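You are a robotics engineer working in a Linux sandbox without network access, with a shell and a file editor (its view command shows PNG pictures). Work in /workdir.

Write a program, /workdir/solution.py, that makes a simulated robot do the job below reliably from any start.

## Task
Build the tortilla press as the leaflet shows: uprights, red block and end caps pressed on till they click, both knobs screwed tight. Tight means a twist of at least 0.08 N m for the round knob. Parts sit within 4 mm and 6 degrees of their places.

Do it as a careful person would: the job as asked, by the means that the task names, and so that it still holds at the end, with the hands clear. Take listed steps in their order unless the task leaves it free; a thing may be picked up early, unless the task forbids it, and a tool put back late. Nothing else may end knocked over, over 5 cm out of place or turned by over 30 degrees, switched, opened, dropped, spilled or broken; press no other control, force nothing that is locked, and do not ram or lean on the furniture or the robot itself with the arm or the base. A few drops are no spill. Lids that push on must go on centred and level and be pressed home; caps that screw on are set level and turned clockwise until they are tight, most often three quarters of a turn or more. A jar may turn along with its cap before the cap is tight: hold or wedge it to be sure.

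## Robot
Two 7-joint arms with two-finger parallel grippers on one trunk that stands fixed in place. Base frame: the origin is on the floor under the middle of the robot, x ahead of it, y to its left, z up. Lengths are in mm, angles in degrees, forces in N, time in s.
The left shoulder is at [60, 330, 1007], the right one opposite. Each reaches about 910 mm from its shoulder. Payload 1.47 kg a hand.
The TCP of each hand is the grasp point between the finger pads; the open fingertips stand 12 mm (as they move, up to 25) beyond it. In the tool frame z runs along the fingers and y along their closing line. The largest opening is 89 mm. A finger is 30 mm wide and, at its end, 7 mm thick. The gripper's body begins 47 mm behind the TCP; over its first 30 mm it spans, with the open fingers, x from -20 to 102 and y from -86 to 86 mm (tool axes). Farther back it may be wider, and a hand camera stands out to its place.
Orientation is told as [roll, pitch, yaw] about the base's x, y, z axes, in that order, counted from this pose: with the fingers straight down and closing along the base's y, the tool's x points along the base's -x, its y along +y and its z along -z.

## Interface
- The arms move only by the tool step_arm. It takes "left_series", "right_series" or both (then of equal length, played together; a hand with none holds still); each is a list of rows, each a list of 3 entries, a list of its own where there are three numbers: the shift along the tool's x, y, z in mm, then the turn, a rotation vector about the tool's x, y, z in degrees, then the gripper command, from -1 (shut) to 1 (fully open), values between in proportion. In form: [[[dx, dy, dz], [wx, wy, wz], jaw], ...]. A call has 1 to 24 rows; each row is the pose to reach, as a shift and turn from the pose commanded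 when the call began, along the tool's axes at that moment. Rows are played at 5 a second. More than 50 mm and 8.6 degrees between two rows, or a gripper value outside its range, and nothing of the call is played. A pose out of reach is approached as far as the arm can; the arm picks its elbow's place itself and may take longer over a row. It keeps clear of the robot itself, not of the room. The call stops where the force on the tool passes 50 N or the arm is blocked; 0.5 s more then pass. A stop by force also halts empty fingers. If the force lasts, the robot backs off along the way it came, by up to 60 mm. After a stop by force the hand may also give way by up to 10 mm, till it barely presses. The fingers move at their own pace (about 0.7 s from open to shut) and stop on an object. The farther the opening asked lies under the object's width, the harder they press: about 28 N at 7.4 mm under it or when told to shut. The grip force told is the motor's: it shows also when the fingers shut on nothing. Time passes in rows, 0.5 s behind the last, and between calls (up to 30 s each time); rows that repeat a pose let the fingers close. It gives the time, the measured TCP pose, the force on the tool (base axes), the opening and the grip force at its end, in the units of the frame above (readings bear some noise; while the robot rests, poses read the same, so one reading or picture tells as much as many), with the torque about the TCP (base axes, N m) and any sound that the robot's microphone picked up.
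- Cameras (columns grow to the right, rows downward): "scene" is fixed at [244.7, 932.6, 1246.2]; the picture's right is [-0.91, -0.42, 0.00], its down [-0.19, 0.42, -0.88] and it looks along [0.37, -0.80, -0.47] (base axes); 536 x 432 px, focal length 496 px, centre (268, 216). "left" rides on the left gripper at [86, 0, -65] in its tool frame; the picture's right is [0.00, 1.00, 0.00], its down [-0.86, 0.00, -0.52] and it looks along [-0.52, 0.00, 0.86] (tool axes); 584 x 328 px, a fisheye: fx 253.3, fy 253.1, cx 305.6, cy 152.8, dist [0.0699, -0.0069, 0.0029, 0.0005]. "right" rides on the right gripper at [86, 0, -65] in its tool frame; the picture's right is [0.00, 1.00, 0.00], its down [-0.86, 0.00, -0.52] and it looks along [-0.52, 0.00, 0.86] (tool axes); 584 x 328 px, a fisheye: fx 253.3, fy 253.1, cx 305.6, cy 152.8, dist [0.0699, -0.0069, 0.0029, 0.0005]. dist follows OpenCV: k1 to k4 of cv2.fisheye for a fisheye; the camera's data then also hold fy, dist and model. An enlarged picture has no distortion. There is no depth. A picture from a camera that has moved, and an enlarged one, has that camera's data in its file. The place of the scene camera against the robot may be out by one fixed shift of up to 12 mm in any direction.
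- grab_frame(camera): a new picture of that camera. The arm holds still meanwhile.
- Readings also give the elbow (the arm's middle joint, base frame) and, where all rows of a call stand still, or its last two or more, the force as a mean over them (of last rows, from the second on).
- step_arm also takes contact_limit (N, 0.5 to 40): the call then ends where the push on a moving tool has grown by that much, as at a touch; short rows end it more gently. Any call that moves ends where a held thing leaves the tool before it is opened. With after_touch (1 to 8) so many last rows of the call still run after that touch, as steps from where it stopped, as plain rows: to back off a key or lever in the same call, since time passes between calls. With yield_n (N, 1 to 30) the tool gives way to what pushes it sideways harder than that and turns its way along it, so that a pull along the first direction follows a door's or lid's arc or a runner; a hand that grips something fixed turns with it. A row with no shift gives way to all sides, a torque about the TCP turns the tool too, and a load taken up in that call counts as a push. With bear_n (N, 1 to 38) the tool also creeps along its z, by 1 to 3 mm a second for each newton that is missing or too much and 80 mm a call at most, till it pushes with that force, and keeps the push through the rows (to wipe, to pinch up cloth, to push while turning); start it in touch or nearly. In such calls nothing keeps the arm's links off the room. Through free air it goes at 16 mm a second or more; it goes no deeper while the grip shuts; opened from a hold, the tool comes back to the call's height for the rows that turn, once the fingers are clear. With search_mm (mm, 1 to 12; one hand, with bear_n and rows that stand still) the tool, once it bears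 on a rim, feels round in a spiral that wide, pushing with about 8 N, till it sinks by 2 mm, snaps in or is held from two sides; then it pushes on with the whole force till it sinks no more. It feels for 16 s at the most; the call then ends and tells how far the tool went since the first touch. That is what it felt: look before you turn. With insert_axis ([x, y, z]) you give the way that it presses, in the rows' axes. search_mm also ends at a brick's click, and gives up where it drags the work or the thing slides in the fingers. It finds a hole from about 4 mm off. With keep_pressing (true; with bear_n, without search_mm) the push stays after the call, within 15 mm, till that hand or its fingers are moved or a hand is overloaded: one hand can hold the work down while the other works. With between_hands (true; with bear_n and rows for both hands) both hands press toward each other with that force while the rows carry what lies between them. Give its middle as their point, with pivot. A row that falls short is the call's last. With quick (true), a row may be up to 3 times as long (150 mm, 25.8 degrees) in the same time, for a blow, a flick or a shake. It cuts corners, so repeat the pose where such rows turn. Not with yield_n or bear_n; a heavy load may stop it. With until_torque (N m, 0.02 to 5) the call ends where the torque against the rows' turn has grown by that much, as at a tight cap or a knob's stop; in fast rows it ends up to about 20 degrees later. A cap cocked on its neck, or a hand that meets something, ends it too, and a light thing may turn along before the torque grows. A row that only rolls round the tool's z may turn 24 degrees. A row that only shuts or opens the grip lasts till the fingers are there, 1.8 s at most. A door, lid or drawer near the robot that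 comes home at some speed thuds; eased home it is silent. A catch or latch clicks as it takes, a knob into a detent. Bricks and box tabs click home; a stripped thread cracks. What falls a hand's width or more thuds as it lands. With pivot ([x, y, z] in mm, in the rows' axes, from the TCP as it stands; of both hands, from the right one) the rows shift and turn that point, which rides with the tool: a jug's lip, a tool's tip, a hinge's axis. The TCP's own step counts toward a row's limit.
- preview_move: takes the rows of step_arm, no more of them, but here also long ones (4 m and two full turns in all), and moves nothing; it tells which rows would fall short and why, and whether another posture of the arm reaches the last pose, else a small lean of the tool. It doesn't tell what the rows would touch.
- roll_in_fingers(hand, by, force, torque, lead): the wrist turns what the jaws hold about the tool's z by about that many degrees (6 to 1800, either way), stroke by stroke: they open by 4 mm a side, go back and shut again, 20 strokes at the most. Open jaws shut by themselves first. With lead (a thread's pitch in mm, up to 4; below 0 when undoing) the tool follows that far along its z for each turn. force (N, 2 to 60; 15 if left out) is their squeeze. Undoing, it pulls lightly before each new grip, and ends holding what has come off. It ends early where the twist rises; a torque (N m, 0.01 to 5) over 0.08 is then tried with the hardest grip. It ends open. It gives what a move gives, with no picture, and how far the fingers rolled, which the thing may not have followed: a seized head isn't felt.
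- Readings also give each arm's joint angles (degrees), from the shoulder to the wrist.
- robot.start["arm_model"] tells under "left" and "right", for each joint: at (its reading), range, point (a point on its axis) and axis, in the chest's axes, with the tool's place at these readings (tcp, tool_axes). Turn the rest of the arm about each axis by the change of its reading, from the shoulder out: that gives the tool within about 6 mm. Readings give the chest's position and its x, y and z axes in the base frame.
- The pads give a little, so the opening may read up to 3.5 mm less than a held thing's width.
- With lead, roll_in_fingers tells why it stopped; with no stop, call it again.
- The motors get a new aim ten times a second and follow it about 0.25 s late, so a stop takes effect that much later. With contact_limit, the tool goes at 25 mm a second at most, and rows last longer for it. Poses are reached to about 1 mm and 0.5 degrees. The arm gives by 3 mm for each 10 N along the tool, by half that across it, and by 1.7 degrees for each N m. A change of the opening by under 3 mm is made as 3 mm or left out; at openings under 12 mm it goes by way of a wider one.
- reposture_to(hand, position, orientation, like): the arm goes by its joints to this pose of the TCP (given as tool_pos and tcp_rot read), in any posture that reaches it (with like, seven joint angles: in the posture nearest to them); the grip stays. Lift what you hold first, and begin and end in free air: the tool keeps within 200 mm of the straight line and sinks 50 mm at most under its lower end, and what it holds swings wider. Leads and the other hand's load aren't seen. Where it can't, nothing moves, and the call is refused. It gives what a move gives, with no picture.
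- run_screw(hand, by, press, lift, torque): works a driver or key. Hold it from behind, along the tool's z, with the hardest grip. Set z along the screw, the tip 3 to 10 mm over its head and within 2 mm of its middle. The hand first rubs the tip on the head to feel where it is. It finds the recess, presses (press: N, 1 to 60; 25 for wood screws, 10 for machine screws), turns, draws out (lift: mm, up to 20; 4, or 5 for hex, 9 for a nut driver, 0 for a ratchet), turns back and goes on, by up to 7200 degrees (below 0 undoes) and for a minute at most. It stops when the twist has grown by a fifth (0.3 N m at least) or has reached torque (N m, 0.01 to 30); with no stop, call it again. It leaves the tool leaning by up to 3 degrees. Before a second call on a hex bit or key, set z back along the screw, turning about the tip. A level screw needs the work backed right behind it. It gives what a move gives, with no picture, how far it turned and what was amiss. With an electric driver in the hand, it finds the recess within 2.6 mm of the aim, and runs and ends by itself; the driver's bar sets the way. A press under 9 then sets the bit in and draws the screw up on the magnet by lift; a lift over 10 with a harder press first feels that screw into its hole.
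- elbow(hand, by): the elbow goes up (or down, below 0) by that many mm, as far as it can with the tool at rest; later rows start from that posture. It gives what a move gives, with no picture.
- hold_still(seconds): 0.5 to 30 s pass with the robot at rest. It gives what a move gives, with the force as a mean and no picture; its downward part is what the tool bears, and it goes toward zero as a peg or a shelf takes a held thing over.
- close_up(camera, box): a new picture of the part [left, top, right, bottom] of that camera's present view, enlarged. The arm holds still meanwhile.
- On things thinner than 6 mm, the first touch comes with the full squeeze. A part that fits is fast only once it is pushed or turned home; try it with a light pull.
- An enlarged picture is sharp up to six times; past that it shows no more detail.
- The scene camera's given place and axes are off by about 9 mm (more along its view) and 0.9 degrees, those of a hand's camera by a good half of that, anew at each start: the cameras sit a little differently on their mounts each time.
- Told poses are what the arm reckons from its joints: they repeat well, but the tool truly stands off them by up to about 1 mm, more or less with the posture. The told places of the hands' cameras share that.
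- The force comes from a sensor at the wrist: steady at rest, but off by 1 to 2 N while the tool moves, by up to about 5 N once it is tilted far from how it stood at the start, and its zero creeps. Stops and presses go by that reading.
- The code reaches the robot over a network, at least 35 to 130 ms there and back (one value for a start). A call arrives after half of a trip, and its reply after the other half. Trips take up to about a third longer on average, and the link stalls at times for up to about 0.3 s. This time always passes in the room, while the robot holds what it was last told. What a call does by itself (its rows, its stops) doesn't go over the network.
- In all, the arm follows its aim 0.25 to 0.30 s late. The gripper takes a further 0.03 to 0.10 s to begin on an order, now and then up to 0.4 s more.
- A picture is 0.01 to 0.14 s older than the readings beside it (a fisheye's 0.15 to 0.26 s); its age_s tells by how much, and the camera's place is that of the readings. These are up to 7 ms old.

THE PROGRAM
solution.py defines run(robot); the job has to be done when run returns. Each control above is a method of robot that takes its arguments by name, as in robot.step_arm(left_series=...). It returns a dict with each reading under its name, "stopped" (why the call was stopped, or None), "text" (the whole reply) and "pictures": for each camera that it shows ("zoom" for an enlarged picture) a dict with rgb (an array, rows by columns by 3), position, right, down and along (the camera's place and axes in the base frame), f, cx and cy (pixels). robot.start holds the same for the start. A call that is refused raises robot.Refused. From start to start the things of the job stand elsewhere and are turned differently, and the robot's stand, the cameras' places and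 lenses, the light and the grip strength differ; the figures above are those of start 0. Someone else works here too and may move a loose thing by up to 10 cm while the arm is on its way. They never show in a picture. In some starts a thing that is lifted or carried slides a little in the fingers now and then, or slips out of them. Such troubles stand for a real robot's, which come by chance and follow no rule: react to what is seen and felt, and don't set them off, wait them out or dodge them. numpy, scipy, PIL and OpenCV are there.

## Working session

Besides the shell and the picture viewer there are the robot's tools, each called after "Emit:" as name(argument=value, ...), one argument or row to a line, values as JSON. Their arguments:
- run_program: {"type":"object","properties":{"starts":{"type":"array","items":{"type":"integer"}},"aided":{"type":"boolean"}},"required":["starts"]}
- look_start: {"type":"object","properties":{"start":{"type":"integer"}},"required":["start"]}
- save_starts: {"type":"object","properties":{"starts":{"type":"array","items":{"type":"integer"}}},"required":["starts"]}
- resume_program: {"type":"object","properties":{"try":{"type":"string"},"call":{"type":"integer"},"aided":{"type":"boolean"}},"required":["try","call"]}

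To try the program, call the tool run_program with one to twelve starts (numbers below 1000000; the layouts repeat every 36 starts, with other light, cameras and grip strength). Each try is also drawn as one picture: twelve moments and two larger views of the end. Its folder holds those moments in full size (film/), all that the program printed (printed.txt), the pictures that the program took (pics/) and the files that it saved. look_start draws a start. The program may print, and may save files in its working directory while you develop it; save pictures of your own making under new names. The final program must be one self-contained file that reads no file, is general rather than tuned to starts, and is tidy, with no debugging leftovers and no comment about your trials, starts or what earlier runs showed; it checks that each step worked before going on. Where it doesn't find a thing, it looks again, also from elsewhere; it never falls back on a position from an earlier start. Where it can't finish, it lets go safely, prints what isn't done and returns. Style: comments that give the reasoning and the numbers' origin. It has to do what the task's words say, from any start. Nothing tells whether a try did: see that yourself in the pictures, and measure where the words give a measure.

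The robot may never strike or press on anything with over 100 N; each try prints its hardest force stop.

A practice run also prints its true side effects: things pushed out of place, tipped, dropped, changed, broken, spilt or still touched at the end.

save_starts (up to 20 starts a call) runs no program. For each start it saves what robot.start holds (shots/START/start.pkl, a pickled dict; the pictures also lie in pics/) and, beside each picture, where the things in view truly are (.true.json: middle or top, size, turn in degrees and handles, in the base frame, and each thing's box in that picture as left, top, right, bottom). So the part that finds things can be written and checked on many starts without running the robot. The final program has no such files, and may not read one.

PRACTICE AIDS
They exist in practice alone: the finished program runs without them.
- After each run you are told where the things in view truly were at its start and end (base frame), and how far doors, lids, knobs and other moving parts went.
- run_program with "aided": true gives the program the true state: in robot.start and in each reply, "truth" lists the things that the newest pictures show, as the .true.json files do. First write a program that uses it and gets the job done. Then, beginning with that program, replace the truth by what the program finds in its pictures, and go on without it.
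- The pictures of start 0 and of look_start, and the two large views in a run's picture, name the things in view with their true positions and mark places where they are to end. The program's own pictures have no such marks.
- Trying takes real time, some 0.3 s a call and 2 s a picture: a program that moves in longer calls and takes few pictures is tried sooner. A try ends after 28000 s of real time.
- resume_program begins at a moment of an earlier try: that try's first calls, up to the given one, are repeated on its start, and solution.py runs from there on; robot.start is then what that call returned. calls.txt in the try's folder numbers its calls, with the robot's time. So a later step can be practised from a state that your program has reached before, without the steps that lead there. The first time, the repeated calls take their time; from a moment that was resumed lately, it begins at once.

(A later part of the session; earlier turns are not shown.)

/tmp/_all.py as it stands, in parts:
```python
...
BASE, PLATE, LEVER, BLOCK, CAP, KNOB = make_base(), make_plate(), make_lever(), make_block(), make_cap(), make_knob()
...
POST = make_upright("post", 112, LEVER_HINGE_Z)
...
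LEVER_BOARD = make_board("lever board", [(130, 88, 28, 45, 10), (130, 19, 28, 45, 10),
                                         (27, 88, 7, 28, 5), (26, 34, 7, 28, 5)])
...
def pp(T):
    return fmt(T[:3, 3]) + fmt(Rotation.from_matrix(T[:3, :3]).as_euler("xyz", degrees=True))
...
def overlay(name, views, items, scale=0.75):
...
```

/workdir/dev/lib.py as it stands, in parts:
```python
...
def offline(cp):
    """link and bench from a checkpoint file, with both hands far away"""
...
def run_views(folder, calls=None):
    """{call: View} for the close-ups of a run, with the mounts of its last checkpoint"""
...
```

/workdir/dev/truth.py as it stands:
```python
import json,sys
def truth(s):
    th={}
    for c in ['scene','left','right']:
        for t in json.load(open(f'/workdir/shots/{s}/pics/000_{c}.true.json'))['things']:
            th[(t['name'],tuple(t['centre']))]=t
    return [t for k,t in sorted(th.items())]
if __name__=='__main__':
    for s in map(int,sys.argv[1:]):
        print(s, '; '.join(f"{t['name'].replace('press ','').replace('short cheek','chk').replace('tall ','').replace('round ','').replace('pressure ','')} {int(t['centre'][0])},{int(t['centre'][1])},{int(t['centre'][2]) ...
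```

Emit:
run_program(
  starts=[0,1,3,8,10,11,12,13],
)

```text
start 0: the program did not end by itself; ended at 83 s after 76 calls; force stops 0; side effects: none; picture: runs/027_start0/film.png
truly, at the start (base frame, mm): press base middle [651.0, 66.0, 757.0], turned 76.0 degrees; press plate middle [660.0, 489.0, 769.0], turned 59.0 degrees; press lever middle [626.0, -433.0, 767.0], turned 66.0 degrees; long pin middle [649.0, -197.0, 760.0], turned -90.0 degrees; short pin middle [642.0, -251.0, 760.0], turned -90.0 degrees; short cheek middle [465.0, 414.0, 757.0], turned 128.0 degrees; short cheek middle [596.0, 330.0, 759.0], turned -174.0 degrees; tall post middle [861.0, -269.0, 749.0], turned -165.0 degrees; tall post middle [758.0, -142.0, 749.0], turned 84.0 degrees; pressure block middle [730.0, 298.0, 769.0], turned 0.0 degrees; red end cap middle [524.0, -197.0, 760.0], turned -90.0 degrees; red end cap middle [524.0, -251.0, 760.0], turned -90.0 degrees; round knob middle [510.0, 528.0, 756.0], turned -82.0 degrees; round knob middle [516.0, 311.0, 766.0], turned 75.0 degrees; press plate board middle [640.0, 385.0, 750.0], turned -90.0 degrees
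truly, at the end (base frame, mm): press base middle [651.0, 66.0, 757.0], turned 76.0 degrees; press plate middle [660.0, 489.0, 769.0], turned 59.0 degrees; press lever middle [626.0, -433.0, 767.0], turned 66.0 degrees; long pin middle [649.0, -197.0, 760.0], turned -90.0 degrees; short pin middle [642.0, -251.0, 760.0], turned -90.0 degrees; short cheek middle [465.0, 414.0, 757.0], turned 128.0 degrees; short cheek middle [596.0, 330.0, 759.0], turned -174.0 degrees; tall post middle [861.0, -269.0, 749.0], turned -165.0 degrees; tall post middle [758.0, -142.0, 749.0], turned 84.0 degrees; pressure block middle [730.0, 298.0, 769.0], turned 0.0 degrees; red end cap middle [524.0, -197.0, 760.0], turned -90.0 degrees; red end cap middle [524.0, -251.0, 760.0], turned -90.0 degrees; round knob middle [510.0, 528.0, 756.0], turned -82.0 degrees; round knob middle [516.0, 311.0, 766.0], turned 75.0 degrees; cork rest middle [730.0, 298.0, 758.0], turned -90.0 degrees; press plate board middle [640.0, 385.0, 750.0], turned -90.0 degrees

start 1: the program ran to its end; ended at 2245 s after 1400 calls; force stops 0; side effects: none; picture: runs/027_start1/film.png
truly, at the start (base frame, mm): press base middle [544.0, -99.0, 757.0], turned 149.0 degrees; press plate middle [561.0, 305.0, 769.0], turned 113.0 degrees; press lever middle [568.0, -499.0, 768.0], turned 1.0 degrees; long pin middle [544.0, -351.0, 760.0], turned -89.0 degrees; short pin middle [538.0, -405.0, 760.0], turned -89.0 degrees; short cheek middle [419.0, 362.0, 757.0], turned -94.0 degrees; short cheek middle [381.0, 301.0, 759.0], turned -173.0 degrees; tall post middle [699.0, -324.0, 759.0], turned 24.0 degrees; tall post middle [717.0, -400.0, 796.0], turned -100.0 degrees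; pressure block middle [630.0, 148.0, 769.0], turned 0.0 degrees; red end cap middle [419.0, -354.0, 760.0], turned -89.0 degrees; red end cap middle [420.0, -408.0, 760.0], turned -89.0 degrees; round knob middle [403.0, 178.0, 766.0], turned -68.0 degrees; round knob middle [753.0, 151.0, 756.0], turned -76.0 degrees; press plate board middle [540.0, 235.0, 750.0], turned -90.0 degrees; cork rest middle [630.0, 148.0, 758.0], turned -90.0 degrees
truly, at the end (base frame, mm): press base middle [546.0, -70.0, 757.0], turned -94.0 degrees; press plate middle [548.0, -48.0, 793.0], turned -95.0 degrees; press lever middle [547.0, -62.0, 851.0], turned -95.0 degrees; long pin middle [551.0, 34.0, 800.0], turned -94.0 degrees; short pin middle [536.0, -174.0, 845.0], turned -94.0 degrees; short cheek middle [586.0, 32.0, 786.0], turned 86.0 degrees; short cheek middle [522.0, 37.0, 786.0], turned 86.0 degrees; tall post middle [513.0, -173.0, 808.0], turned 86.0 degrees; tall post middle [563.0, -176.0, 808.0], turned -94.0 degrees; pressure block middle [547.0, -56.0, 816.0], turned 85.0 degrees; red end cap middle [582.0, -178.0, 845.0], turned -94.0 degrees; red end cap middle [604.0, 30.0, 800.0], turned -94.0 degrees; round knob middle [490.0, -111.0, 806.0], turned -25.0 degrees; round knob middle [753.0, 151.0, 756.0], turned -76.0 degrees; cork rest middle [630.0, 148.0, 758.0], turned -90.0 degrees; press leaflet middle [876.0, -139.0, 873.0], turned -83.0 degrees
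the long pin: the right hand finds no way to its place
the lever's knob: no hand can take the knob
the lever's knob: no hand can take the knob
the lever's knob: no hand can take the knob
the lever's knob: no hand can take the knob
the lever's knob: no hand can take the knob

start 3: the program ran to its end; ended at 2226 s after 1299 calls; force stops 0; side effects: none; picture: runs/027_start3/film.png
truly, at the start (base frame, mm): press base middle [578.0, 80.0, 757.0], turned -6.0 degrees; press plate middle [610.0, 499.0, 769.0], turned 35.0 degrees; press lever middle [510.0, -434.0, 766.0], turned 142.0 degrees; long pin middle [599.0, -197.0, 760.0], turned -90.0 degrees; short pin middle [592.0, -251.0, 760.0], turned -90.0 degrees; short cheek middle [414.0, 483.0, 756.0], turned -4.0 degrees; short cheek middle [411.0, 355.0, 757.0], turned -4.0 degrees; tall post middle [738.0, -310.0, 759.0], turned -61.0 degrees; tall post middle [654.0, -132.0, 749.0], turned -78.0 degrees; pressure block middle [670.0, 294.0, 769.0], turned -2.0 degrees; red end cap middle [474.0, -197.0, 760.0], turned -90.0 degrees; red end cap middle [474.0, -251.0, 760.0], turned -90.0 degrees; round knob middle [635.0, 346.0, 766.0], turned 12.0 degrees; round knob middle [470.0, 322.0, 766.0], turned 114.0 degrees; press plate board middle [583.0, 385.0, 750.0], turned -92.0 degrees; cork rest middle [670.0, 294.0, 758.0], turned -92.0 degrees
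truly, at the end (base frame, mm): press base middle [562.0, 67.0, 757.0], turned -84.0 degrees; press plate middle [560.0, 89.0, 793.0], turned -84.0 degrees; press lever middle [562.0, 73.0, 851.0], turned -84.0 degrees; long pin middle [548.0, 171.0, 800.0], turned -84.0 degrees; short pin middle [570.0, -38.0, 845.0], turned -84.0 degrees; short cheek middle [583.0, 175.0, 786.0], turned 96.0 degrees; short cheek middle [519.0, 169.0, 786.0], turned 96.0 degrees; tall post middle [598.0, -34.0, 808.0], turned 96.0 degrees; tall post middle [548.0, -40.0, 808.0], turned 96.0 degrees; pressure block middle [561.0, 82.0, 816.0], turned -84.0 degrees; red end cap middle [616.0, -33.0, 845.0], turned -84.0 degrees; red end cap middle [601.0, 176.0, 800.0], turned -84.0 degrees; round knob middle [550.0, 182.0, 874.0], turned 12.0 degrees; round knob middle [515.0, 17.0, 806.0], turned 179.0 degrees; press plate board middle [583.0, 385.0, 750.0], turned -92.0 degrees; press lever board middle [590.0, -285.0, 750.0], turned -90.0 degrees
The press is built.

start 8: the program ran to its end; ended at 1383 s after 783 calls; force stops 0; side effects: press base on the floor; press cheek0 on the floor; press cheek1 on the floor; press post1 on the floor; press plate on the floor; press hinge pin on the floor; picture: runs/027_start8/film.png
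truly, at the start (base frame, mm): press base middle [649.0, -14.0, 757.0], turned 37.0 degrees; press plate middle [667.0, 430.0, 769.0], turned 69.0 degrees; press lever middle [671.0, -434.0, 768.0], turned 128.0 degrees; long pin middle [649.0, -247.0, 760.0], turned -90.0 degrees; short pin middle [642.0, -301.0, 760.0], turned -90.0 degrees; short cheek middle [531.0, 304.0, 759.0], turned 117.0 degrees; short cheek middle [462.0, 350.0, 757.0], turned -4.0 degrees; tall post middle [906.0, -259.0, 749.0], turned 68.0 degrees; tall post middle [804.0, -351.0, 759.0], turned 137.0 degrees; pressure block middle [721.0, 247.0, 769.0], turned -2.0 degrees; red end cap middle [524.0, -247.0, 760.0], turned -90.0 degrees; red end cap middle [524.0, -301.0, 760.0], turned -90.0 degrees; round knob middle [567.0, 247.0, 766.0], turned -138.0 degrees; round knob middle [499.0, 473.0, 756.0], turned -80.0 degrees; press plate board middle [634.0, 337.0, 750.0], turned -92.0 degrees; cork rest middle [721.0, 247.0, 758.0], turned -92.0 degrees
truly, at the end (base frame, mm): press base middle [316.0, -343.0, 82.0], turned 133.0 degrees; press plate middle [287.0, -558.0, 19.0], turned 99.0 degrees; press lever middle [673.0, -437.0, 768.0], turned 129.0 degrees; long pin middle [-62.0, -533.0, 17.0], turned -69.0 degrees; short pin middle [642.0, -305.0, 760.0], turned -89.0 degrees; short cheek middle [382.0, -426.0, 40.0], turned -47.0 degrees; short cheek middle [-32.0, -537.0, 18.0], turned -166.0 degrees; tall post middle [203.0, -306.0, 79.0], turned -47.0 degrees; tall post middle [221.0, -289.0, 35.0], turned -47.0 degrees; pressure block middle [721.0, 247.0, 769.0], turned -2.0 degrees; red end cap middle [523.0, -253.0, 760.0], turned -89.0 degrees; red end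 cap middle [524.0, -307.0, 760.0], turned -89.0 degrees; round knob middle [567.0, 247.0, 766.0], turned -138.0 degrees; round knob middle [499.0, 473.0, 756.0], turned -80.0 degrees; press lever board middle [641.0, -339.0, 750.0], turned -89.0 degrees; press plate board middle [634.0, 337.0, 750.0], turned -92.0 degrees
the long pin: the right arm cannot keep to its line
the long pin: the long pin slipped out of the fingers
the long pin: the base is nowhere to be seen
the long pin: the base is nowhere to be seen
the long pin: the base is nowhere to be seen
the long pin: the base is nowhere to be seen

start 10: the program ran to its end; ended at 1091 s after 667 calls; force stops 0; side effects: press lever cap on the floor; press base is still touched; picture: runs/027_start10/film.png
truly, at the start (base frame, mm): press base middle [556.0, 14.0, 757.0], turned -50.0 degrees; press plate middle [602.0, 362.0, 769.0], turned 1.0 degrees; press lever middle [518.0, -454.0, 768.0], turned -120.0 degrees; long pin middle [549.0, -247.0, 760.0], turned -90.0 degrees; short pin middle [542.0, -301.0, 760.0], turned -90.0 degrees; short cheek middle [435.0, 457.0, 757.0], turned -109.0 degrees; short cheek middle [599.0, 474.0, 755.0], turned 73.0 degrees; tall post middle [579.0, -199.0, 755.0], turned 82.0 degrees; tall post middle [732.0, -330.0, 756.0], turned 138.0 degrees; pressure block middle [652.0, 246.0, 769.0], turned 1.0 degrees; red end cap middle [424.0, -247.0, 760.0], turned -90.0 degrees; red end cap middle [424.0, -301.0, 760.0], turned -90.0 degrees; round knob middle [408.0, 265.0, 766.0], turned 9.0 degrees; round knob middle [404.0, 379.0, 766.0], turned -47.0 degrees; press plate board middle [560.0, 332.0, 750.0], turned -89.0 degrees;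 cork rest middle [652.0, 246.0, 758.0], turned -89.0 degrees
truly, at the end (base frame, mm): press base middle [257.0, -508.0, 789.0], turned 109.0 degrees; press plate middle [286.0, -525.0, 724.0], turned 103.0 degrees; press lever middle [537.0, -525.0, 768.0], turned -107.0 degrees; long pin middle [303.0, -604.0, 743.0], turned 84.0 degrees; short pin middle [525.0, -370.0, 760.0], turned -77.0 degrees; short cheek middle [329.0, -594.0, 775.0], turned -71.0 degrees; short cheek middle [275.0, -613.0, 744.0], turned -72.0 degrees; tall post middle [264.0, -394.0, 752.0], turned -71.0 degrees; tall post middle [220.0, -409.0, 732.0], turned -71.0 degrees; pressure block middle [652.0, 246.0, 769.0], turned 1.0 degrees; red end cap middle [174.0, -139.0, 56.0], turned 165.0 degrees; red end cap middle [-584.0, -83.0, 10.0], turned 96.0 degrees; round knob middle [408.0, 265.0, 766.0], turned 9.0 degrees; round knob middle [404.0, 379.0, 766.0], turned -47.0 degrees; press lever board middle [531.0, -405.0, 750.0], turned -76.0 degrees; press leaflet middle [854.0, -34.0, 873.0], turned -82.0 degrees
the long pin: the right arm cannot keep to its line
the long pin: the long pin slipped out of the fingers
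the long pin: the base is nowhere to be seen
the long pin: the base is nowhere to be seen
the long pin: the base is nowhere to be seen
the long pin: the base is nowhere to be seen

start 11: the program ran to its end; ended at 1190 s after 661 calls; force stops 0; side effects: none; picture: runs/027_start11/film.png
truly, at the start (base frame, mm): press base middle [548.0, -128.0, 757.0], turned 91.0 degrees; press plate middle [624.0, 265.0, 769.0], turned -75.0 degrees; press lever middle [536.0, -541.0, 768.0], turned 173.0 degrees; long pin middle [549.0, -397.0, 760.0], turned -90.0 degrees; short pin middle [542.0, -451.0, 760.0], turned -90.0 degrees; short cheek middle [453.0, 326.0, 754.0], turned -77.0 degrees; short cheek middle [363.0, 112.0, 757.0], turned 121.0 degrees; tall post middle [744.0, -427.0, 755.0], turned -56.0 degrees; tall post middle [620.0, -333.0, 749.0], turned -100.0 degrees; pressure block middle [469.0, 194.0, 766.0], turned 19.0 degrees; red end cap middle [424.0, -397.0, 760.0], turned -90.0 degrees; red end cap middle [424.0, -451.0, 760.0], turned -90.0 degrees; round knob middle [384.0, 237.0, 766.0], turned 7.0 degrees; round knob middle [457.0, 127.0, 766.0], turned 132.0 degrees; press plate board middle [540.0, 185.0, 750.0], turned -90.0 degrees; cork rest middle [630.0, 98.0, 758.0], turned -90.0 degrees
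truly, at the end (base frame, mm): press base middle [565.0, -118.0, 757.0], turned -97.0 degrees; press plate middle [624.0, 265.0, 769.0], turned -75.0 degrees; press lever middle [536.0, -541.0, 768.0], turned 173.0 degrees; long pin middle [549.0, -397.0, 760.0], turned -90.0 degrees; short pin middle [542.0, -451.0, 760.0], turned -90.0 degrees; short cheek middle [545.0, -10.0, 786.0], turned 83.0 degrees; short cheek middle [609.0, -18.0, 786.0], turned 83.0 degrees; tall post middle [577.0, -226.0, 808.0], turned 83.0 degrees; tall post middle [496.0, -545.0, 785.0], turned 150.0 degrees; pressure block middle [469.0, 194.0, 766.0], turned 19.0 degrees; red end cap middle [424.0, -397.0, 760.0], turned -90.0 degrees; red end cap middle [424.0, -451.0, 760.0], turned -90.0 degrees; round knob middle [384.0, 237.0, 766.0], turned 7.0 degrees; round knob middle [457.0, 127.0, 766.0], turned 132.0 degrees; cork rest middle [630.0, 98.0, 758.0], turned -90.0 degrees; press leaflet middle [838.0, -133.0, 873.0], turned -96.0 degrees
the second post: no hand can take the post
the second post: no hand can take the post
the second post: no hand can take the post
the second post: no hand can take the post
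the second post: no hand can take the post
the second post: no hand can take the post

start 12: the program ran to its end; ended at 2168 s after 1176 calls; force stops 0; side effects: none; picture: runs/027_start12/film.png
truly, at the start (base frame, mm): press base middle [606.0, 17.0, 757.0], turned -177.0 degrees; press plate middle [665.0, 443.0, 769.0], turned 172.0 degrees; press lever middle [551.0, -462.0, 768.0], turned 89.0 degrees; long pin middle [587.0, -246.0, 760.0], turned -89.0 degrees; short pin middle [580.0, -300.0, 760.0], turned -89.0 degrees; short cheek middle [542.0, 246.0, 759.0], turned -112.0 degrees; short cheek middle [416.0, 381.0, 756.0], turned 0.0 degrees; tall post middle [668.0, -305.0, 759.0], turned -171.0 degrees; tall post middle [818.0, -300.0, 749.0], turned -17.0 degrees; pressure block middle [680.0, 248.0, 769.0], turned 0.0 degrees; red end cap middle [462.0, -247.0, 760.0], turned -89.0 degrees; red end cap middle [462.0, -301.0, 760.0], turned -89.0 degrees; round knob middle [452.0, 247.0, 766.0], turned -46.0 degrees; round knob middle [498.0, 318.0, 766.0], turned 170.0 degrees; press lever board middle [579.0, -334.0, 750.0], turned -89.0 degrees; press plate board middle [590.0, 335.0, 750.0], turned -90.0 degrees
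truly, at the end (base frame, mm): press base middle [570.0, -26.0, 757.0], turned -95.0 degrees; press plate middle [572.0, -5.0, 793.0], turned -95.0 degrees; press lever middle [570.0, -20.0, 851.0], turned -95.0 degrees; long pin middle [576.0, 78.0, 800.0], turned -95.0 degrees; short pin middle [558.0, -131.0, 845.0], turned -95.0 degrees; short cheek middle [611.0, 76.0, 786.0], turned 85.0 degrees; short cheek middle [547.0, 82.0, 786.0], turned 85.0 degrees; tall post middle [585.0, -133.0, 808.0], turned 85.0 degrees; tall post middle [536.0, -128.0, 808.0], turned 85.0 degrees; pressure block middle [571.0, -12.0, 816.0], turned 84.0 degrees; red end cap middle [604.0, -135.0, 845.0], turned -95.0 degrees; red end cap middle [629.0, 74.0, 800.0], turned -95.0 degrees; round knob middle [513.0, -67.0, 806.0], turned -93.0 degrees; round knob middle [579.0, 89.0, 874.0], turned 175.0 degrees; press lever board middle [579.0, -334.0, 750.0], turned -89.0 degrees; press plate board middle [590.0, 335.0, 750.0], turned -90.0 degrees
The press is built.

start 13: the program did not end by itself; ended at 84 s after 78 calls; force stops 0; side effects: none; picture: runs/027_start13/film.png
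truly, at the start (base frame, mm): press base middle [523.0, -119.0, 757.0], turned -120.0 degrees; press plate middle [582.0, 265.0, 769.0], turned 0.0 degrees; press lever middle [530.0, -551.0, 768.0], turned -45.0 degrees; long pin middle [547.0, -349.0, 760.0], turned -91.0 degrees; short pin middle [540.0, -403.0, 760.0], turned -91.0 degrees; short cheek middle [455.0, 266.0, 759.0], turned -12.0 degrees; short cheek middle [497.0, 151.0, 759.0], turned -4.0 degrees; tall post middle [702.0, -361.0, 806.0], turned 100.0 degrees; tall post middle [762.0, -442.0, 749.0], turned -117.0 degrees; pressure block middle [630.0, 148.0, 769.0], turned 0.0 degrees; red end cap middle [422.0, -348.0, 760.0], turned -91.0 degrees; red end cap middle [422.0, -402.0, 760.0], turned -91.0 degrees; round knob middle [428.0, 408.0, 756.0], turned 142.0 degrees; round knob middle [570.0, 372.0, 756.0], turned -104.0 degrees; press plate board middle [540.0, 235.0, 750.0], turned -90.0 degrees; cork rest middle [630.0, 148.0, 758.0], turned -90.0 degrees
truly, at the end (base frame, mm): press base middle [523.0, -119.0, 757.0], turned -120.0 degrees; press plate middle [582.0, 265.0, 769.0], turned 0.0 degrees; press lever middle [530.0, -551.0, 768.0], turned -45.0 degrees; long pin middle [547.0, -349.0, 760.0], turned -91.0 degrees; short pin middle [540.0, -403.0, 760.0], turned -91.0 degrees; short cheek middle [455.0, 266.0, 759.0], turned -12.0 degrees; short cheek middle [497.0, 151.0, 759.0], turned -4.0 degrees; tall post middle [702.0, -361.0, 806.0], turned 100.0 degrees; tall post middle [762.0, -442.0, 749.0], turned -117.0 degrees; pressure block middle [630.0, 148.0, 769.0], turned 0.0 degrees; red end cap middle [422.0, -348.0, 760.0], turned -91.0 degrees; red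 end cap middle [422.0, -402.0, 760.0], turned -91.0 degrees; round knob middle [428.0, 408.0, 756.0], turned 142.0 degrees; round knob middle [570.0, 372.0, 756.0], turned -104.0 degrees; cork rest middle [630.0, 148.0, 758.0], turned -90.0 degrees; press lever board middle [537.0, -437.0, 750.0], turned -91.0 degrees
```

```bash
cd /workdir; for s in 0 13; do ls runs/027_start$s | grep -v "^ov_" | tr '\n' ' '; tail -3 runs/027_start$s/printed.txt; tail -2 runs/027_start$s/log.txt | cut -c1-150; tail -2 runs/027_start$s/calls.txt | cut -c1-150; done; grep -h "tips\|^calibrate" runs/027_start{0,1,3,11}/log.txt | cut -c1-130 | head -12
```

```text
calls.txt calls_log.txt film film.png log.txt pics printed.txt solution.py views.txt search plate ((0.76 0.74))
search lever ((0.81 0.84) (0.64 0.47) (0.63 0.45) (0.62 0.06) (0.61 0.57) (0.61 0.42) (0.61 0.12) (0.61 0.33))
75 83.0 s hold_still
76 83.1 s close_up
calls.txt calls_log.txt film film.png log.txt pics printed.txt solution.py views.txt search leaflet ((0.80 0.93) (0.71 0.80) (0.70 0.63))
search plate ((0.78 0.76))
77 83.7 s hold_still
78 83.7 s close_up
  tips 0.99 (-0.44 0.79 -0.12 0.12 0.09 -0.00)
  tips 0.99 (-0.86 0.65 -0.04 0.10 0.16 -0.01)
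calibrate left [652.4 67 775.7][-0.1 -0.1 75.7] (0.88 0.59) (3.16 -4.00 -5.29 0.24 -0.42 0.13)
  tips 0.99 (0.31 0.33 0.23 0.07 -0.05 0.00)
  tips 0.99 (0.41 0.62 0.26 0.11 -0.07 0.01)
calibrate right [651.1 66.2 775][0 -0.1 75.8] (0.90 0.61) (-2.98 3.21 -12.20 0.33 0.10 -0.51)
  tips 0.87 (-0.88 0.10 -0.04 0.01 0.17 -0.02)
  tips 0.87 (-0.99 0.00 0.07 0.01 0.18 -0.01)
calibrate left [543.6 -99.1 774.7][0 0 148.6] (0.87 0.58) (1.52 1.98 4.66 -0.04 0.00 0.06)
  tips 0.75 (0.42 -0.76 0.73 -0.07 -0.09 0.10)
  tips 0.75 (0.07 -0.73 0.70 -0.07 -0.03 0.11)
calibrate right [544.2 -98.7 774.9][0 0 148.9] (0.89 0.59) (1.89 -4.46 5.14 0.12 0.24 -0.70)
```

```bash
cd /workdir && for s in 8 10; do echo == $s; awk '/taken long pin/{f=1} f' runs/027_start$s/log.txt | grep -v "^search" | cut -c1-140 | head -28; done
```

```text
== 8
== checkpoint 633 taken long pin t = 1113.80
  watch 0.97 [551.6 192.9 941][180 15 75] [1.5 0.3 0.7 2.2 0.6 0.3]
  slid 0.69 0.69 [0.8 0.2 0 0.1 0.1 -0.5]
  compare [-2.6 -0.2 0.6 -0.1 -0.4 0] 0.71 host [3.9 0 -0.2 -0.2 0 0] 0.81 cam [2.1 -1.3 -1.9 -0.1 0.1 0]
  slid 0.72 0.72 [1.6 0.1 -1.2 0 -0.5 -0.1]
  compare [-1.3 0.1 -0.3 0 -0.3 0.2] 0.75 host [1.1 -0.4 0.4 0 0 0] 0.76 cam [0.7 0.1 -1.7 -0.1 0 0]
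   advance 98.00 [-1 -98.1 -0.2] [0.1 0 -0.2] [0.1 0.1 0] False
   advance 95.50 [0.2 -94.8 -0.2] [0 0.1 -0.2] [-0.1 0 0] False
   advance 90.00 [-0.2 -90.6 -0.2] [0.1 0 -0.2] [-0.1 0.3 0] False
   advance 79.00 [-0.1 -78.5 0.4] [0 0.1 0.3] [-0.1 0.2 -0.1] False
   advance 68.00 [0.4 -68.1 0.4] [0 0.1 0.3] [0.2 0.4 -0.2] False
   advance 57.00 [-0.3 -58 -0.3] [-0.2 -0.4 -0.2] [-0.2 0.8 -0.2] False
   advance 46.00 [0 -44.8 0.4] [-0.2 -0.3 -0.1] [0.1 0.3 0.1] False
   advance 35.00 [0.3 -35.5 -0.1] [0 0.2 -0.1] [-0.2 0.1 0.5] False
   advance 24.00 [-0.1 -28.1 -0.4] [0 0.1 0.3] [0.2 0.3 0.5] True
  pusher 6.31 [668.3 99.1 787.4][146.4 -31.9 -50.1] 20.58
   advance 7 [0.1 6.7 0.3] [0.2 0.2 -0.2] [0 -0.2 -0.4] False
   advance -3 [0 -0.9 -0.1] [0.2 0.2 -0.2] [-0.1 0 -0.5] True
   feel in None [1.4 -4 0.6 -0.1 1.2 1.1] [-9.1 4.8 -5.5]
   advance -1.00 [3.5 0.9 0.7] [-1.2 0.7 0.5] [-1.1 -2.1 2.2] False
TROUBLE the long pin the right arm cannot keep to its line
TROUBLE the long pin the long pin slipped out of the fingers
  press [8.2 0.5 0.3 0 0.1 -0.3] 0.03 9
find press 0.22 [-89.6 -109.6 1.9 -0.1 0.1 -3.4] (0.42 0.40 0.40 0.39) (0.22 0.12 0.11 0.17 0.04)
find press 0.18 [-150.4 -148.8 0.8 0 0.4 2.8] (0.41 0.41 0.41 0.40) (0.14 0.18 0.17 0.15 0.05)
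TROUBLE the long pin the base is nowhere to be seen
  press [8.5 8.2 0.2 0 0.1 0.1] 0.05 9
find press 0.17 [-133.1 167.4 1.1 0 0 -4.7] (0.41 0.41 0.39 0.39) (0.13 0.11 0.14 0.17 0.05)
== 10
== checkpoint 540 taken long pin t = 883.00
  watch 0.97 [544.6 215.3 966][180 30 75] [1.5 0.3 0.7 2.2 0.6 0.3]
  slid 0.53 0.81 [0.4 -0.5 -0.6 -0.3 3.7 0.1]
  compare [-2 -0.6 1.5 0 3.5 -0.2] 0.79 host [3.5 0.4 2.5 -0.3 0 0.3] 0.79 cam [1.4 0.8 -2.1 0.1 0.1 0.2]
  slid 0.52 0.82 [0.7 -0.2 -0.5 -0.3 3.9 -0.3]
  compare [-1.6 0.1 1.6 0 3.5 -0.1] 0.81 host [1.6 0.6 1.4 -0.2 0.1 0.2] 0.65 cam [0.9 0.8 -1.1 0.1 0 0.1]
   advance 98.00 [0.4 -97.8 0.1] [-0.1 -0.1 -0.2] [0.1 0.2 0] False
   advance 95.50 [-0.1 -95.6 -0.3] [-0.1 -0.1 -0.2] [0.2 0.2 0] False
   advance 90.00 [-0.5 -89.7 0.7] [-0.1 -0.1 -0.2] [-0.1 0.1 0.2] False
   advance 79.00 [-0.5 -79.3 0.5] [0 0.2 0.2] [0 -0.4 0.8] False
   advance 68.00 [0.2 -67.9 0.2] [0.1 0.2 -0.1] [0 0.2 0.7] False
   advance 57.00 [-0.2 -56.2 0.3] [0 0.2 -0.2] [-0.4 -0.2 1.3] False
   advance 46.00 [0 -46.9 0] [0.1 0 0.2] [-0.1 -0.2 0.9] False
   advance 35.00 [-0.2 -34.4 0.2] [0.1 0.1 0.2] [0.2 -0.3 0.7] False
   advance 24.00 [0.5 -24.4 0.3] [0.1 0 -0.1] [-0.5 0.7 0.8] False
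   advance 13.00 [0.2 -16.7 0.4] [0.1 -0.1 -0.1] [0.7 0.6 0.9] True
  pusher 6.40 [662.7 129.5 784.9][146.7 -32.2 -50.1] 18.21
   advance 7 [0 6.8 -0.2] [-0.1 0.3 0.1] [0.3 0 0.2] False
   advance -3 [-0.3 -0.6 0.2] [0.3 -0.4 0.1] [0.7 -0.5 -0.2] True
   feel in None [2.9 -5 2.6 -1.8 1 0.4] [-9.3 3.8 -6.5]
   advance -1.00 [5.3 2.4 1.8] [-1.6 0.1 0.2] [1.6 -2.7 1.6] False
TROUBLE the long pin the right arm cannot keep to its line
TROUBLE the long pin the long pin slipped out of the fingers
  press [0.7 -0.3 0.7 -0.1 0 -0.8] 0.09 9
find press 0.17 [224.1 -10.9 2.9 0 0 -9.8] (0.44 0.44 0.43 0.43) (0.16 0.15 0.17 0.16 0.10)
find press 0.26 [278.7 -42.5 3.3 0.1 0 1.2] (0.40 0.40 0.39 0.39) (0.26 0.26 0.14 0.18 0.10)
TROUBLE the long pin the base is nowhere to be seen
  press [-8.1 8.3 0.7 -0.1 0 -0.2] 0.09 9
```

```bash
cd /workdir && for s in 1 3 12; do echo == $s; awk '/taken (long|short) pin/{f=1} /checkpoint.* the (long|short) pin t/{f=0} f' runs/027_start$s/log.txt | grep "True\|feel\|TROUBLE\|taken\|pusher\|compare" | cut -c1-130; done; for s in 1 3 8 10 11 12; do echo "== $s: $(grep -c 'feel in' runs/027_start$s/log.txt) feel;" $(grep -h "TROUBLE" runs/027_start$s/log.txt | sort | uniq -c | cut -c5-90 | tr '\n' ';'); grep -h errors runs/027_start$s/log.txt | tr '\n' ' '; echo; done
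```

```text
== 1
== checkpoint 632 taken long pin t = 937.50
  compare [-2.6 -0.6 1.4 0 0 0.3] 0.69 host [4.8 0.9 -0.2 -0.2 -0.2 0] 0.78 cam [2.5 -1.1 -2.6 0 0.3 0.1]
unwind right [25.9 48.3 42.3 74.1 147.8 -69.4 73.4] True
TROUBLE the long pin the right hand finds no way to its place
== checkpoint 698 taken long pin t = 1009.60
  compare [-1 -0.1 0.6 0.1 -0.2 -0.4] 0.69 host [5.4 0.7 0.3 -0.3 -0.2 0.3] 0.72 cam [2.4 -1.1 -0.6 -0.1 0.4 0.1]
  compare [0.6 0.1 -0.4 0 -0.1 -0.4] 0.68 host [-0.3 0.9 1.7 0 0 0] 0.71 cam [-0.8 -0.6 -1.1 -0.1 0.2 0.4]
  compare [0.5 0.3 -0.1 0 -0.1 -0.5] 0.70 host [-0.7 1.2 1.5 0 0 0] 0.72 cam [-1 -0.9 -1.2 -0.1 0.2 0.5]
   advance 13.00 [0 -21.1 -0.4] [0 0.1 0] [0 0 -0.7] True
  pusher 7.70 [652.5 35.7 787.8][161.6 -41.8 -82.9] 20.25
   advance -3 [-0.1 -0.6 0.2] [0.1 0 -0.1] [0.1 0.2 -0.1] True
   feel in None [1 -0.5 -0.8 0 0.1 0] [0 -0.4 -2.8]
== checkpoint 923 taken short pin t = 1319.40
  compare [-1.8 -0.1 0.3 0 0.1 0.6] 0.69 host [1.6 0.9 -0.3 0 -0.2 0] 0.81 cam [1.3 -1.2 -2.6 0.1 0.2 0]
  compare [-2.2 -0.4 0.3 0 -0.1 0.1] 0.71 host [2.3 0.7 -0.1 0 -0.1 0.1] 0.85 cam [2.2 -1.1 -2.8 0.1 0.2 -0.1]
   advance -1.00 [0.1 -1.7 0.2] [0 -0.1 0] [-0.6 -0.7 0.3] True
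== 3
== checkpoint 569 taken long pin t = 846.90
  compare [-2.1 -0.2 0.6 -0.1 0 -0.2] 0.80 host [3.4 1.6 0 -0.2 -0.1 0.4] 0.72 cam [1.2 -1.8 -0.2 -0.2 0.4 0]
  compare [-1.8 0.4 0.7 -0.1 0 0] 0.76 host [2.4 1.3 -0.4 -0.3 -0.1 0.2] 0.71 cam [1.9 -0.7 0.7 0.2 0.1 0]
   advance -1.00 [-0.3 -0.1 0.2] [0.1 -0.1 0] [0.2 -0.6 0.4] True
== checkpoint 807 taken short pin t = 1163.30
  compare [-0.5 0.6 -1 -0.3 -0.1 0.7] 0.75 host [0 1.1 0.5 0 0 0] 0.81 cam [-0.7 -0.3 -1.2 0 0.1 0]
  compare [-0.6 0.5 0 -0.1 0 0.7] 0.82 host [0.1 0.9 -0.1 -0.1 0.2 0.1] 0.80 cam [-0.4 -0.7 -1.9 0.1 0 0]
   advance 76.00 [0.2 -78.5 -0.1] [-0.2 0.1 0.1] [0 0.3 0.1] True
  pusher 6.88 [673.2 -23.5 789.4][156.2 -26.5 -54.3] 21.51
   advance -3 [0.1 -0.5 0.4] [0.4 -0.4 -0.1] [0.9 -0.2 -0.3] True
   feel in None [-0.6 -1 0.6 -0.6 0.7 -0.5] [-0.5 -0.7 -0.4]
   advance -1.00 [0.1 -0.7 0] [-0.5 0.8 -0.1] [-0.4 0 0.6] True
== 12
== checkpoint 509 taken long pin t = 778.70
  compare [-1.2 -0.7 0.2 0 -0.3 0.9] 0.76 host [4.5 0.2 0.9 -0.2 0 0.3] 0.78 cam [1.7 -1 -2.6 0 0.4 0.2]
  compare [-1.1 -0.3 0.2 0 0 1] 0.81 host [2.7 0.6 0.2 0 -0.1 0] 0.77 cam [1.5 -0.8 -1 0 0.1 0]
   advance 57.00 [0.2 -63.7 0] [0.1 -0.2 -0.1] [-0.2 -0.5 1.1] True
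  pusher 20.24 [674.7 71.8 789.1][-170.9 23.4 91.9] 21.07
   advance -3 [0.5 -0.8 0] [-0.1 0 0.2] [0.2 0.1 0.1] True
   feel in stopped in row 3 (right hand): it sank and bears again, or is held from two sides; the commanded pose is now the measur
== checkpoint 691 taken short pin t = 1060.30
  compare [0.1 0.3 -1.4 0.2 0 -0.6] 0.78 host [-0.8 -0.1 0.7 0 0 0.1] 0.81 cam [0.4 0.8 -0.2 0 0 0]
  compare [-0.6 0.1 -0.4 0.1 0.4 -0.6] 0.76 host [-0.8 0.3 0.3 0 0 0.1] 0.81 cam [0.6 -0.1 -0.5 0 0 0.1]
   advance -1.00 [0 -0.7 -0.2] [-0.1 0.2 -0.1] [-0.6 0.5 0.5] True
== 1: 1 feel; 5 TROUBLE the lever's knob no hand can take the knob; 1 TROUBLE the long pin the right hand finds no way to its place;
  errors [-1.7 0.9 1 -1.7 0.5 1.7]   errors [0.1 -0.7 0.6 0.1 -1.5 1.5]   errors [0.1 -0.9 0.8 0.1 -1.6 1.6]   errors [0.7 0.7 0.7 0.7 -0.3 1.5]   errors [-0.6 -0.6 -0.2 -0.6 0.9 -0.3] 
== 3: 2 feel;
  errors [-2.8 0.3 0.4 -2.8 0.3 1]   errors [-0.9 -0.8 0.3 -0.9 0.4 1]   errors [-0.7 0.5 -0.1 -0.6 2.1 0]   errors [-0.9 0.9 -0.4 -0.9 0.9 -0.2] 
== 8: 1 feel; 4 TROUBLE the long pin the base is nowhere to be seen; 1 TROUBLE the long pin the long pin slipped out of the fingers; 1 TROUBLE the long pin the right arm cannot keep to its line; 1 TROUBLE the post is not where it was;
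  errors [-1.2 0.9 0.7 -1.2 -0.7 1.5]   errors [0.3 0.3 0.5 0.3 0.2 0.9] 
== 10: 1 feel; 4 TROUBLE the long pin the base is nowhere to be seen; 1 TROUBLE the long pin the long pin slipped out of the fingers; 1 TROUBLE the long pin the right arm cannot keep to its line;
  errors [-0.3 0.5 0.6 -0.3 -0.9 1.5] 
== 11: 0 feel; 6 TROUBLE the second post no hand can take the post;

== 12: 3 feel;
  errors [0.2 0.1 0.6 0.2 -0.1 1.5]   errors [0.6 0 -0.4 0.6 -0.3 0.2] 
```

```bash
cd /workdir && awk '/the first post t/{f=1} f' runs/027_start11/log.txt | grep -v "^search" | cut -c1-150 | head -14; cat > /tmp/t.py <<'E'
exec(open('/workdir/dev/lib.py').read())
link,bench=offline(sorted(glob.glob('runs/027_start11/cp_*first_post*'))[0])
print([ (t.shape.name, pp(t.T)) for t in bench.things if t.shape in (LEVER,POST,LEVER_BOARD)])
E
python3 /tmp/t.py; grep "^search lever (" runs/027_start11/log.txt | head -2; ls runs/027_start11/ov*survey*
```

```text
== checkpoint 444 the first post t = 704.10
plan post right 13.63 [575.8 -330 773.9][179.8 0.4 -8.3] 52.00 [493.7 -545.6 764.3][90 0 150]
  flat 0.80 0.56 [-0.2 -1.8 0.9 1.6 -1 -2.4]
  pick fit 0.80 [-0.5 5.3 0.1 0.2 -0.4 -0.8]
  grip 36.00 36 [-0.1 0.5 -0.6 0 -0.1 0.1]
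  put down [0.3 -0.3 21.5 0 -0.1 0.1] [0.1 0 0]
inspect post 3 0.28 [496.3 -546.3 762.2][46.9 -87.5 -164.2] (3.46 88.29)
inspect post 3 0.28 [496.1 -547.3 762.5][-166.8 -86.8 -129.4] (25.99 178.90)
inspect post 3 0.41 [497 -552.7 779.1][-90.3 -75.9 -28] (6.02 8.12)
unwind right [96.1 -15.5 -105 108.4 -15 53.5 -4] False
unwind right [15 43.1 -35.4 75.6 40.9 71.7 77.8] False
inspect post 5 0.55 [744 -241.5 756.8][90.3 2.9 175.4] (60.07 90.89)
unwind right [11.2 5.9 -3 123.9 14.4 39.3 132.8] False
inspect post 2 0.84 [576.3 -229.2 809.9][0.2 0.8 82.3] (7.13 4.59)
[('lever board', '[542.3 -488.7 754.4][0.1 1 1.7]'), ('lever', '[838.7 -49 763.9][89.8 1 -93.9]'), ('post', '[580.5 -226.7 809.3][0 0.1 -95.5]'), ('post', '[619.2 -336.4 749.4][89.6 -0.2 -98.3]')]
search lever ((0.73 0.56) (0.62 -0.00) (0.61 0.12) (0.60 -0.38) (0.60 -0.01) (0.59 -0.87) (0.59 -0.07) (0.59 0.62))
runs/027_start11/ov_078_survey_a.jpg
runs/027_start11/ov_078_survey_b.jpg
```

```bash
cd /workdir && python3 -c "
from PIL import Image
a=Image.open('runs/027_start11/ov_078_survey_b.jpg'); print(a.size); a.resize((1400,350)).save('/tmp/m.jpg',quality=90)"; grep "^search" runs/027_start11/log.txt | head -14 | cut -c1-200
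```

```text
(1752, 438)
search plate board ((0.50 0.42) (0.47 0.53) (0.43 0.34))
search lever board ((0.58 0.49) (0.43 0.33) (0.39 0.34))
search leaflet ((0.80 0.78) (0.66 0.60) (0.64 0.51))
search plate ((0.73 0.69) (0.50 -0.51) (0.48 0.19))
search lever ((0.73 0.56) (0.62 -0.00) (0.61 0.12) (0.60 -0.38) (0.60 -0.01) (0.59 -0.87) (0.59 -0.07) (0.59 0.62))
search long pin ((0.74 0.49) (0.73 0.52) (0.71 0.34))
search short pin ((0.71 0.48) (0.70 0.45) (0.69 0.55))
search post ((0.77 0.75) (0.77 0.75) (0.76 0.74) (0.71 0.11) (0.70 0.50) (0.68 0.52) (0.66 0.54) (0.64 0.21) (0.64 0.19) (0.63 0.19) (0.63 0.06) (0.63 0.27))
search cheek ((0.79 0.32) (0.75 0.35) (0.74 0.61) (0.70 0.21) (0.62 0.10) (0.62 0.18) (0.62 0.33) (0.61 0.08) (0.61 -0.01) (0.61 0.50) (0.61 -0.03) (0.61 0.05))
search block ((0.83 0.77) (0.79 0.17) (0.76 0.61) (0.72 0.78) (0.72 0.34) (0.72 0.16) (0.71 0.05) (0.71 0.10))
search knob ((0.89 0.73) (0.86 0.69) (0.73 0.14) (0.73 0.58) (0.73 0.39) (0.69 0.10) (0.67 0.48) (0.66 0.51) (0.66 0.02) (0.66 0.33) (0.66 0.22) (0.64 0.08))
search cap ((0.83 0.57) (0.82 0.54) (0.82 0.53) (0.81 0.60) (0.81 0.56) (0.80 0.59) (0.78 0.67) (0.76 0.20) (0.64 0.48) (0.61 0.33) (0.61 0.40) (0.60 0.18))
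search cheek ((0.74 0.76) (0.70 0.52) (0.70 0.55) (0.59 0.76) (0.56 -0.03) (0.56 -0.06) (0.51 0.58) (0.50 0.56))
search cheek ((0.66 0.49) (0.66 0.53) (0.64 0.53) (0.60 0.01) (0.60 -0.00) (0.60 0.30) (0.60 0.22) (0.59 0.44))
```

View /tmp/m.jpg

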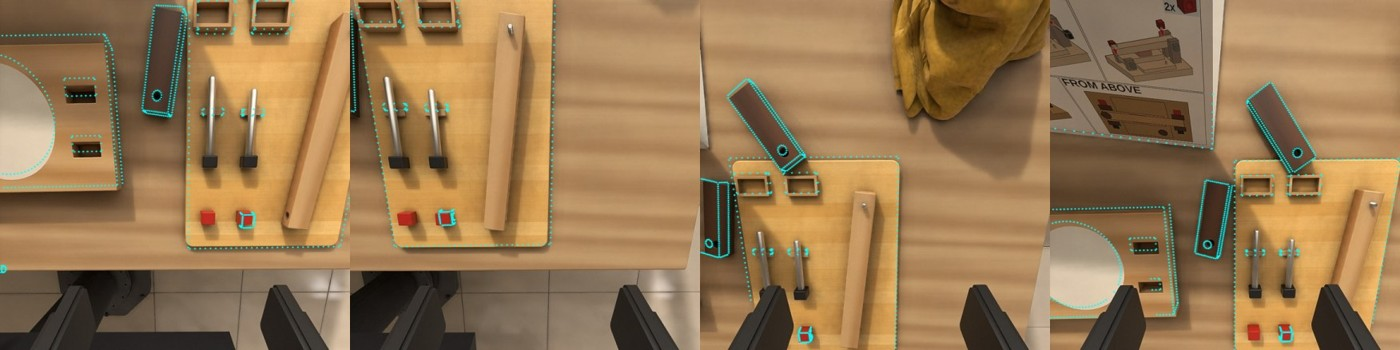

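```bash
cd /workdir && grep -h "tips\|^calibrate" runs/027_start11/log.txt runs/026_start11/log.txt | cut -c1-130; for s in 3 8 10 12 13; do grep -h "^calibrate" runs/027_start$s/log.txt | cut -c1-130; done; cat > /tmp/t.py <<'E'
exec(open('/workdir/dev/lib.py').read())
V=run_views('runs/027_start11',range(0,60)); print([(c,v.arm.side,round(v.focal)) for c,v in V.items()])
import json
cp=json.load(open(sorted(glob.glob('runs/027_start11/cp_*'))[0])); T=np.array(cp['things'][0][1])
vs=[v for v in V.values() if v.arm.side=='right'][1:5]
overlay('/tmp/m.jpg',vs,[(BASE,T)],0.6)
E
python3 /tmp/t.py
```

```text
  tips 0.94 (-0.51 0.60 -0.13 0.09 0.10 -0.03)
  tips 0.93 (-0.46 0.86 -0.24 0.12 0.09 -0.01)
calibrate left [548 -128.7 774.3][0.1 0.1 90.9] (0.90 0.62) (0.65 2.18 1.65 -0.02 -0.30 -0.25)
  tips 0.70 (-1.11 0.86 0.90 0.18 0.42 -0.98)
  tips 0.88 (2.11 -0.54 2.31 0.05 -0.35 0.11)
calibrate right [549.4 -130 777.9][0.1 0.2 92.2] (0.78 0.51) (-6.12 2.83 -15.06 0.19 1.23 -0.89)
calibrate left [547.7 -128.6 774.4][0 0 90.9] (0.91 0.62) (1.33 1.60 1.56 -0.13 -0.39 -0.24)
calibrate right [549.3 -130.4 777.5][-0.2 0.1 91] (0.81 0.51) (-4.48 1.52 -15.45 0.01 0.72 0.20)
calibrate left [577.3 79.1 774.4][-0.1 0 -5.6] (0.91 0.59) (-2.67 -0.66 -15.56 -0.10 0.36 -0.32)
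calibrate right [578.2 79.7 775][0 0.1 -5.7] (0.89 0.55) (0.30 3.92 0.92 -0.28 0.25 -0.44)
calibrate left [650.1 -14.3 774.3][0.1 -0.1 36.7] (0.91 0.59) (-0.92 5.64 2.68 0.45 -0.61 0.24)
calibrate right [649.5 -14.1 774.9][0.1 -0.1 36.8] (0.92 0.59) (-2.52 6.33 4.48 0.55 0.16 -0.44)
calibrate left [557.1 14.4 773.9][0 0 -49.6] (0.87 0.58) (-0.66 0.63 -12.14 -0.24 0.66 -0.31)
calibrate right [556.5 13.6 774.7][-0.1 0 -49.8] (0.92 0.63) (2.00 -3.63 -5.00 0.38 -0.30 -0.30)
calibrate left [606.1 16.5 774.2][0.1 0 -176.9] (0.92 0.60) (-0.55 4.22 3.48 0.17 0.02 -0.32)
calibrate right [607.1 17.1 774.6][0 0.1 -176.8] (0.91 0.58) (3.98 -2.98 -4.59 -0.17 0.14 0.36)
calibrate left [521.7 -119.2 772.9][0 0.1 -119.7] (0.90 0.58) (-6.39 0.87 0.55 -0.42 0.44 0.93)
calibrate right [523.2 -120.1 775][-0.1 0 -119.9] (0.88 0.57) (-2.98 0.42 0.07 0.47 -0.66 0.40)
[(1, 'left', 325), (2, 'right', 325), (8, 'left', 427), (12, 'left', 433), (16, 'left', 481), (20, 'left', 489), (21, 'left', 398), (27, 'right', 510), (31, 'right', 450), (35, 'right', 493), (39, 'right', 491), (40, 'right', 398), (46, 'right', 398), (52, 'left', 378), (56, 'left', 376)]
```

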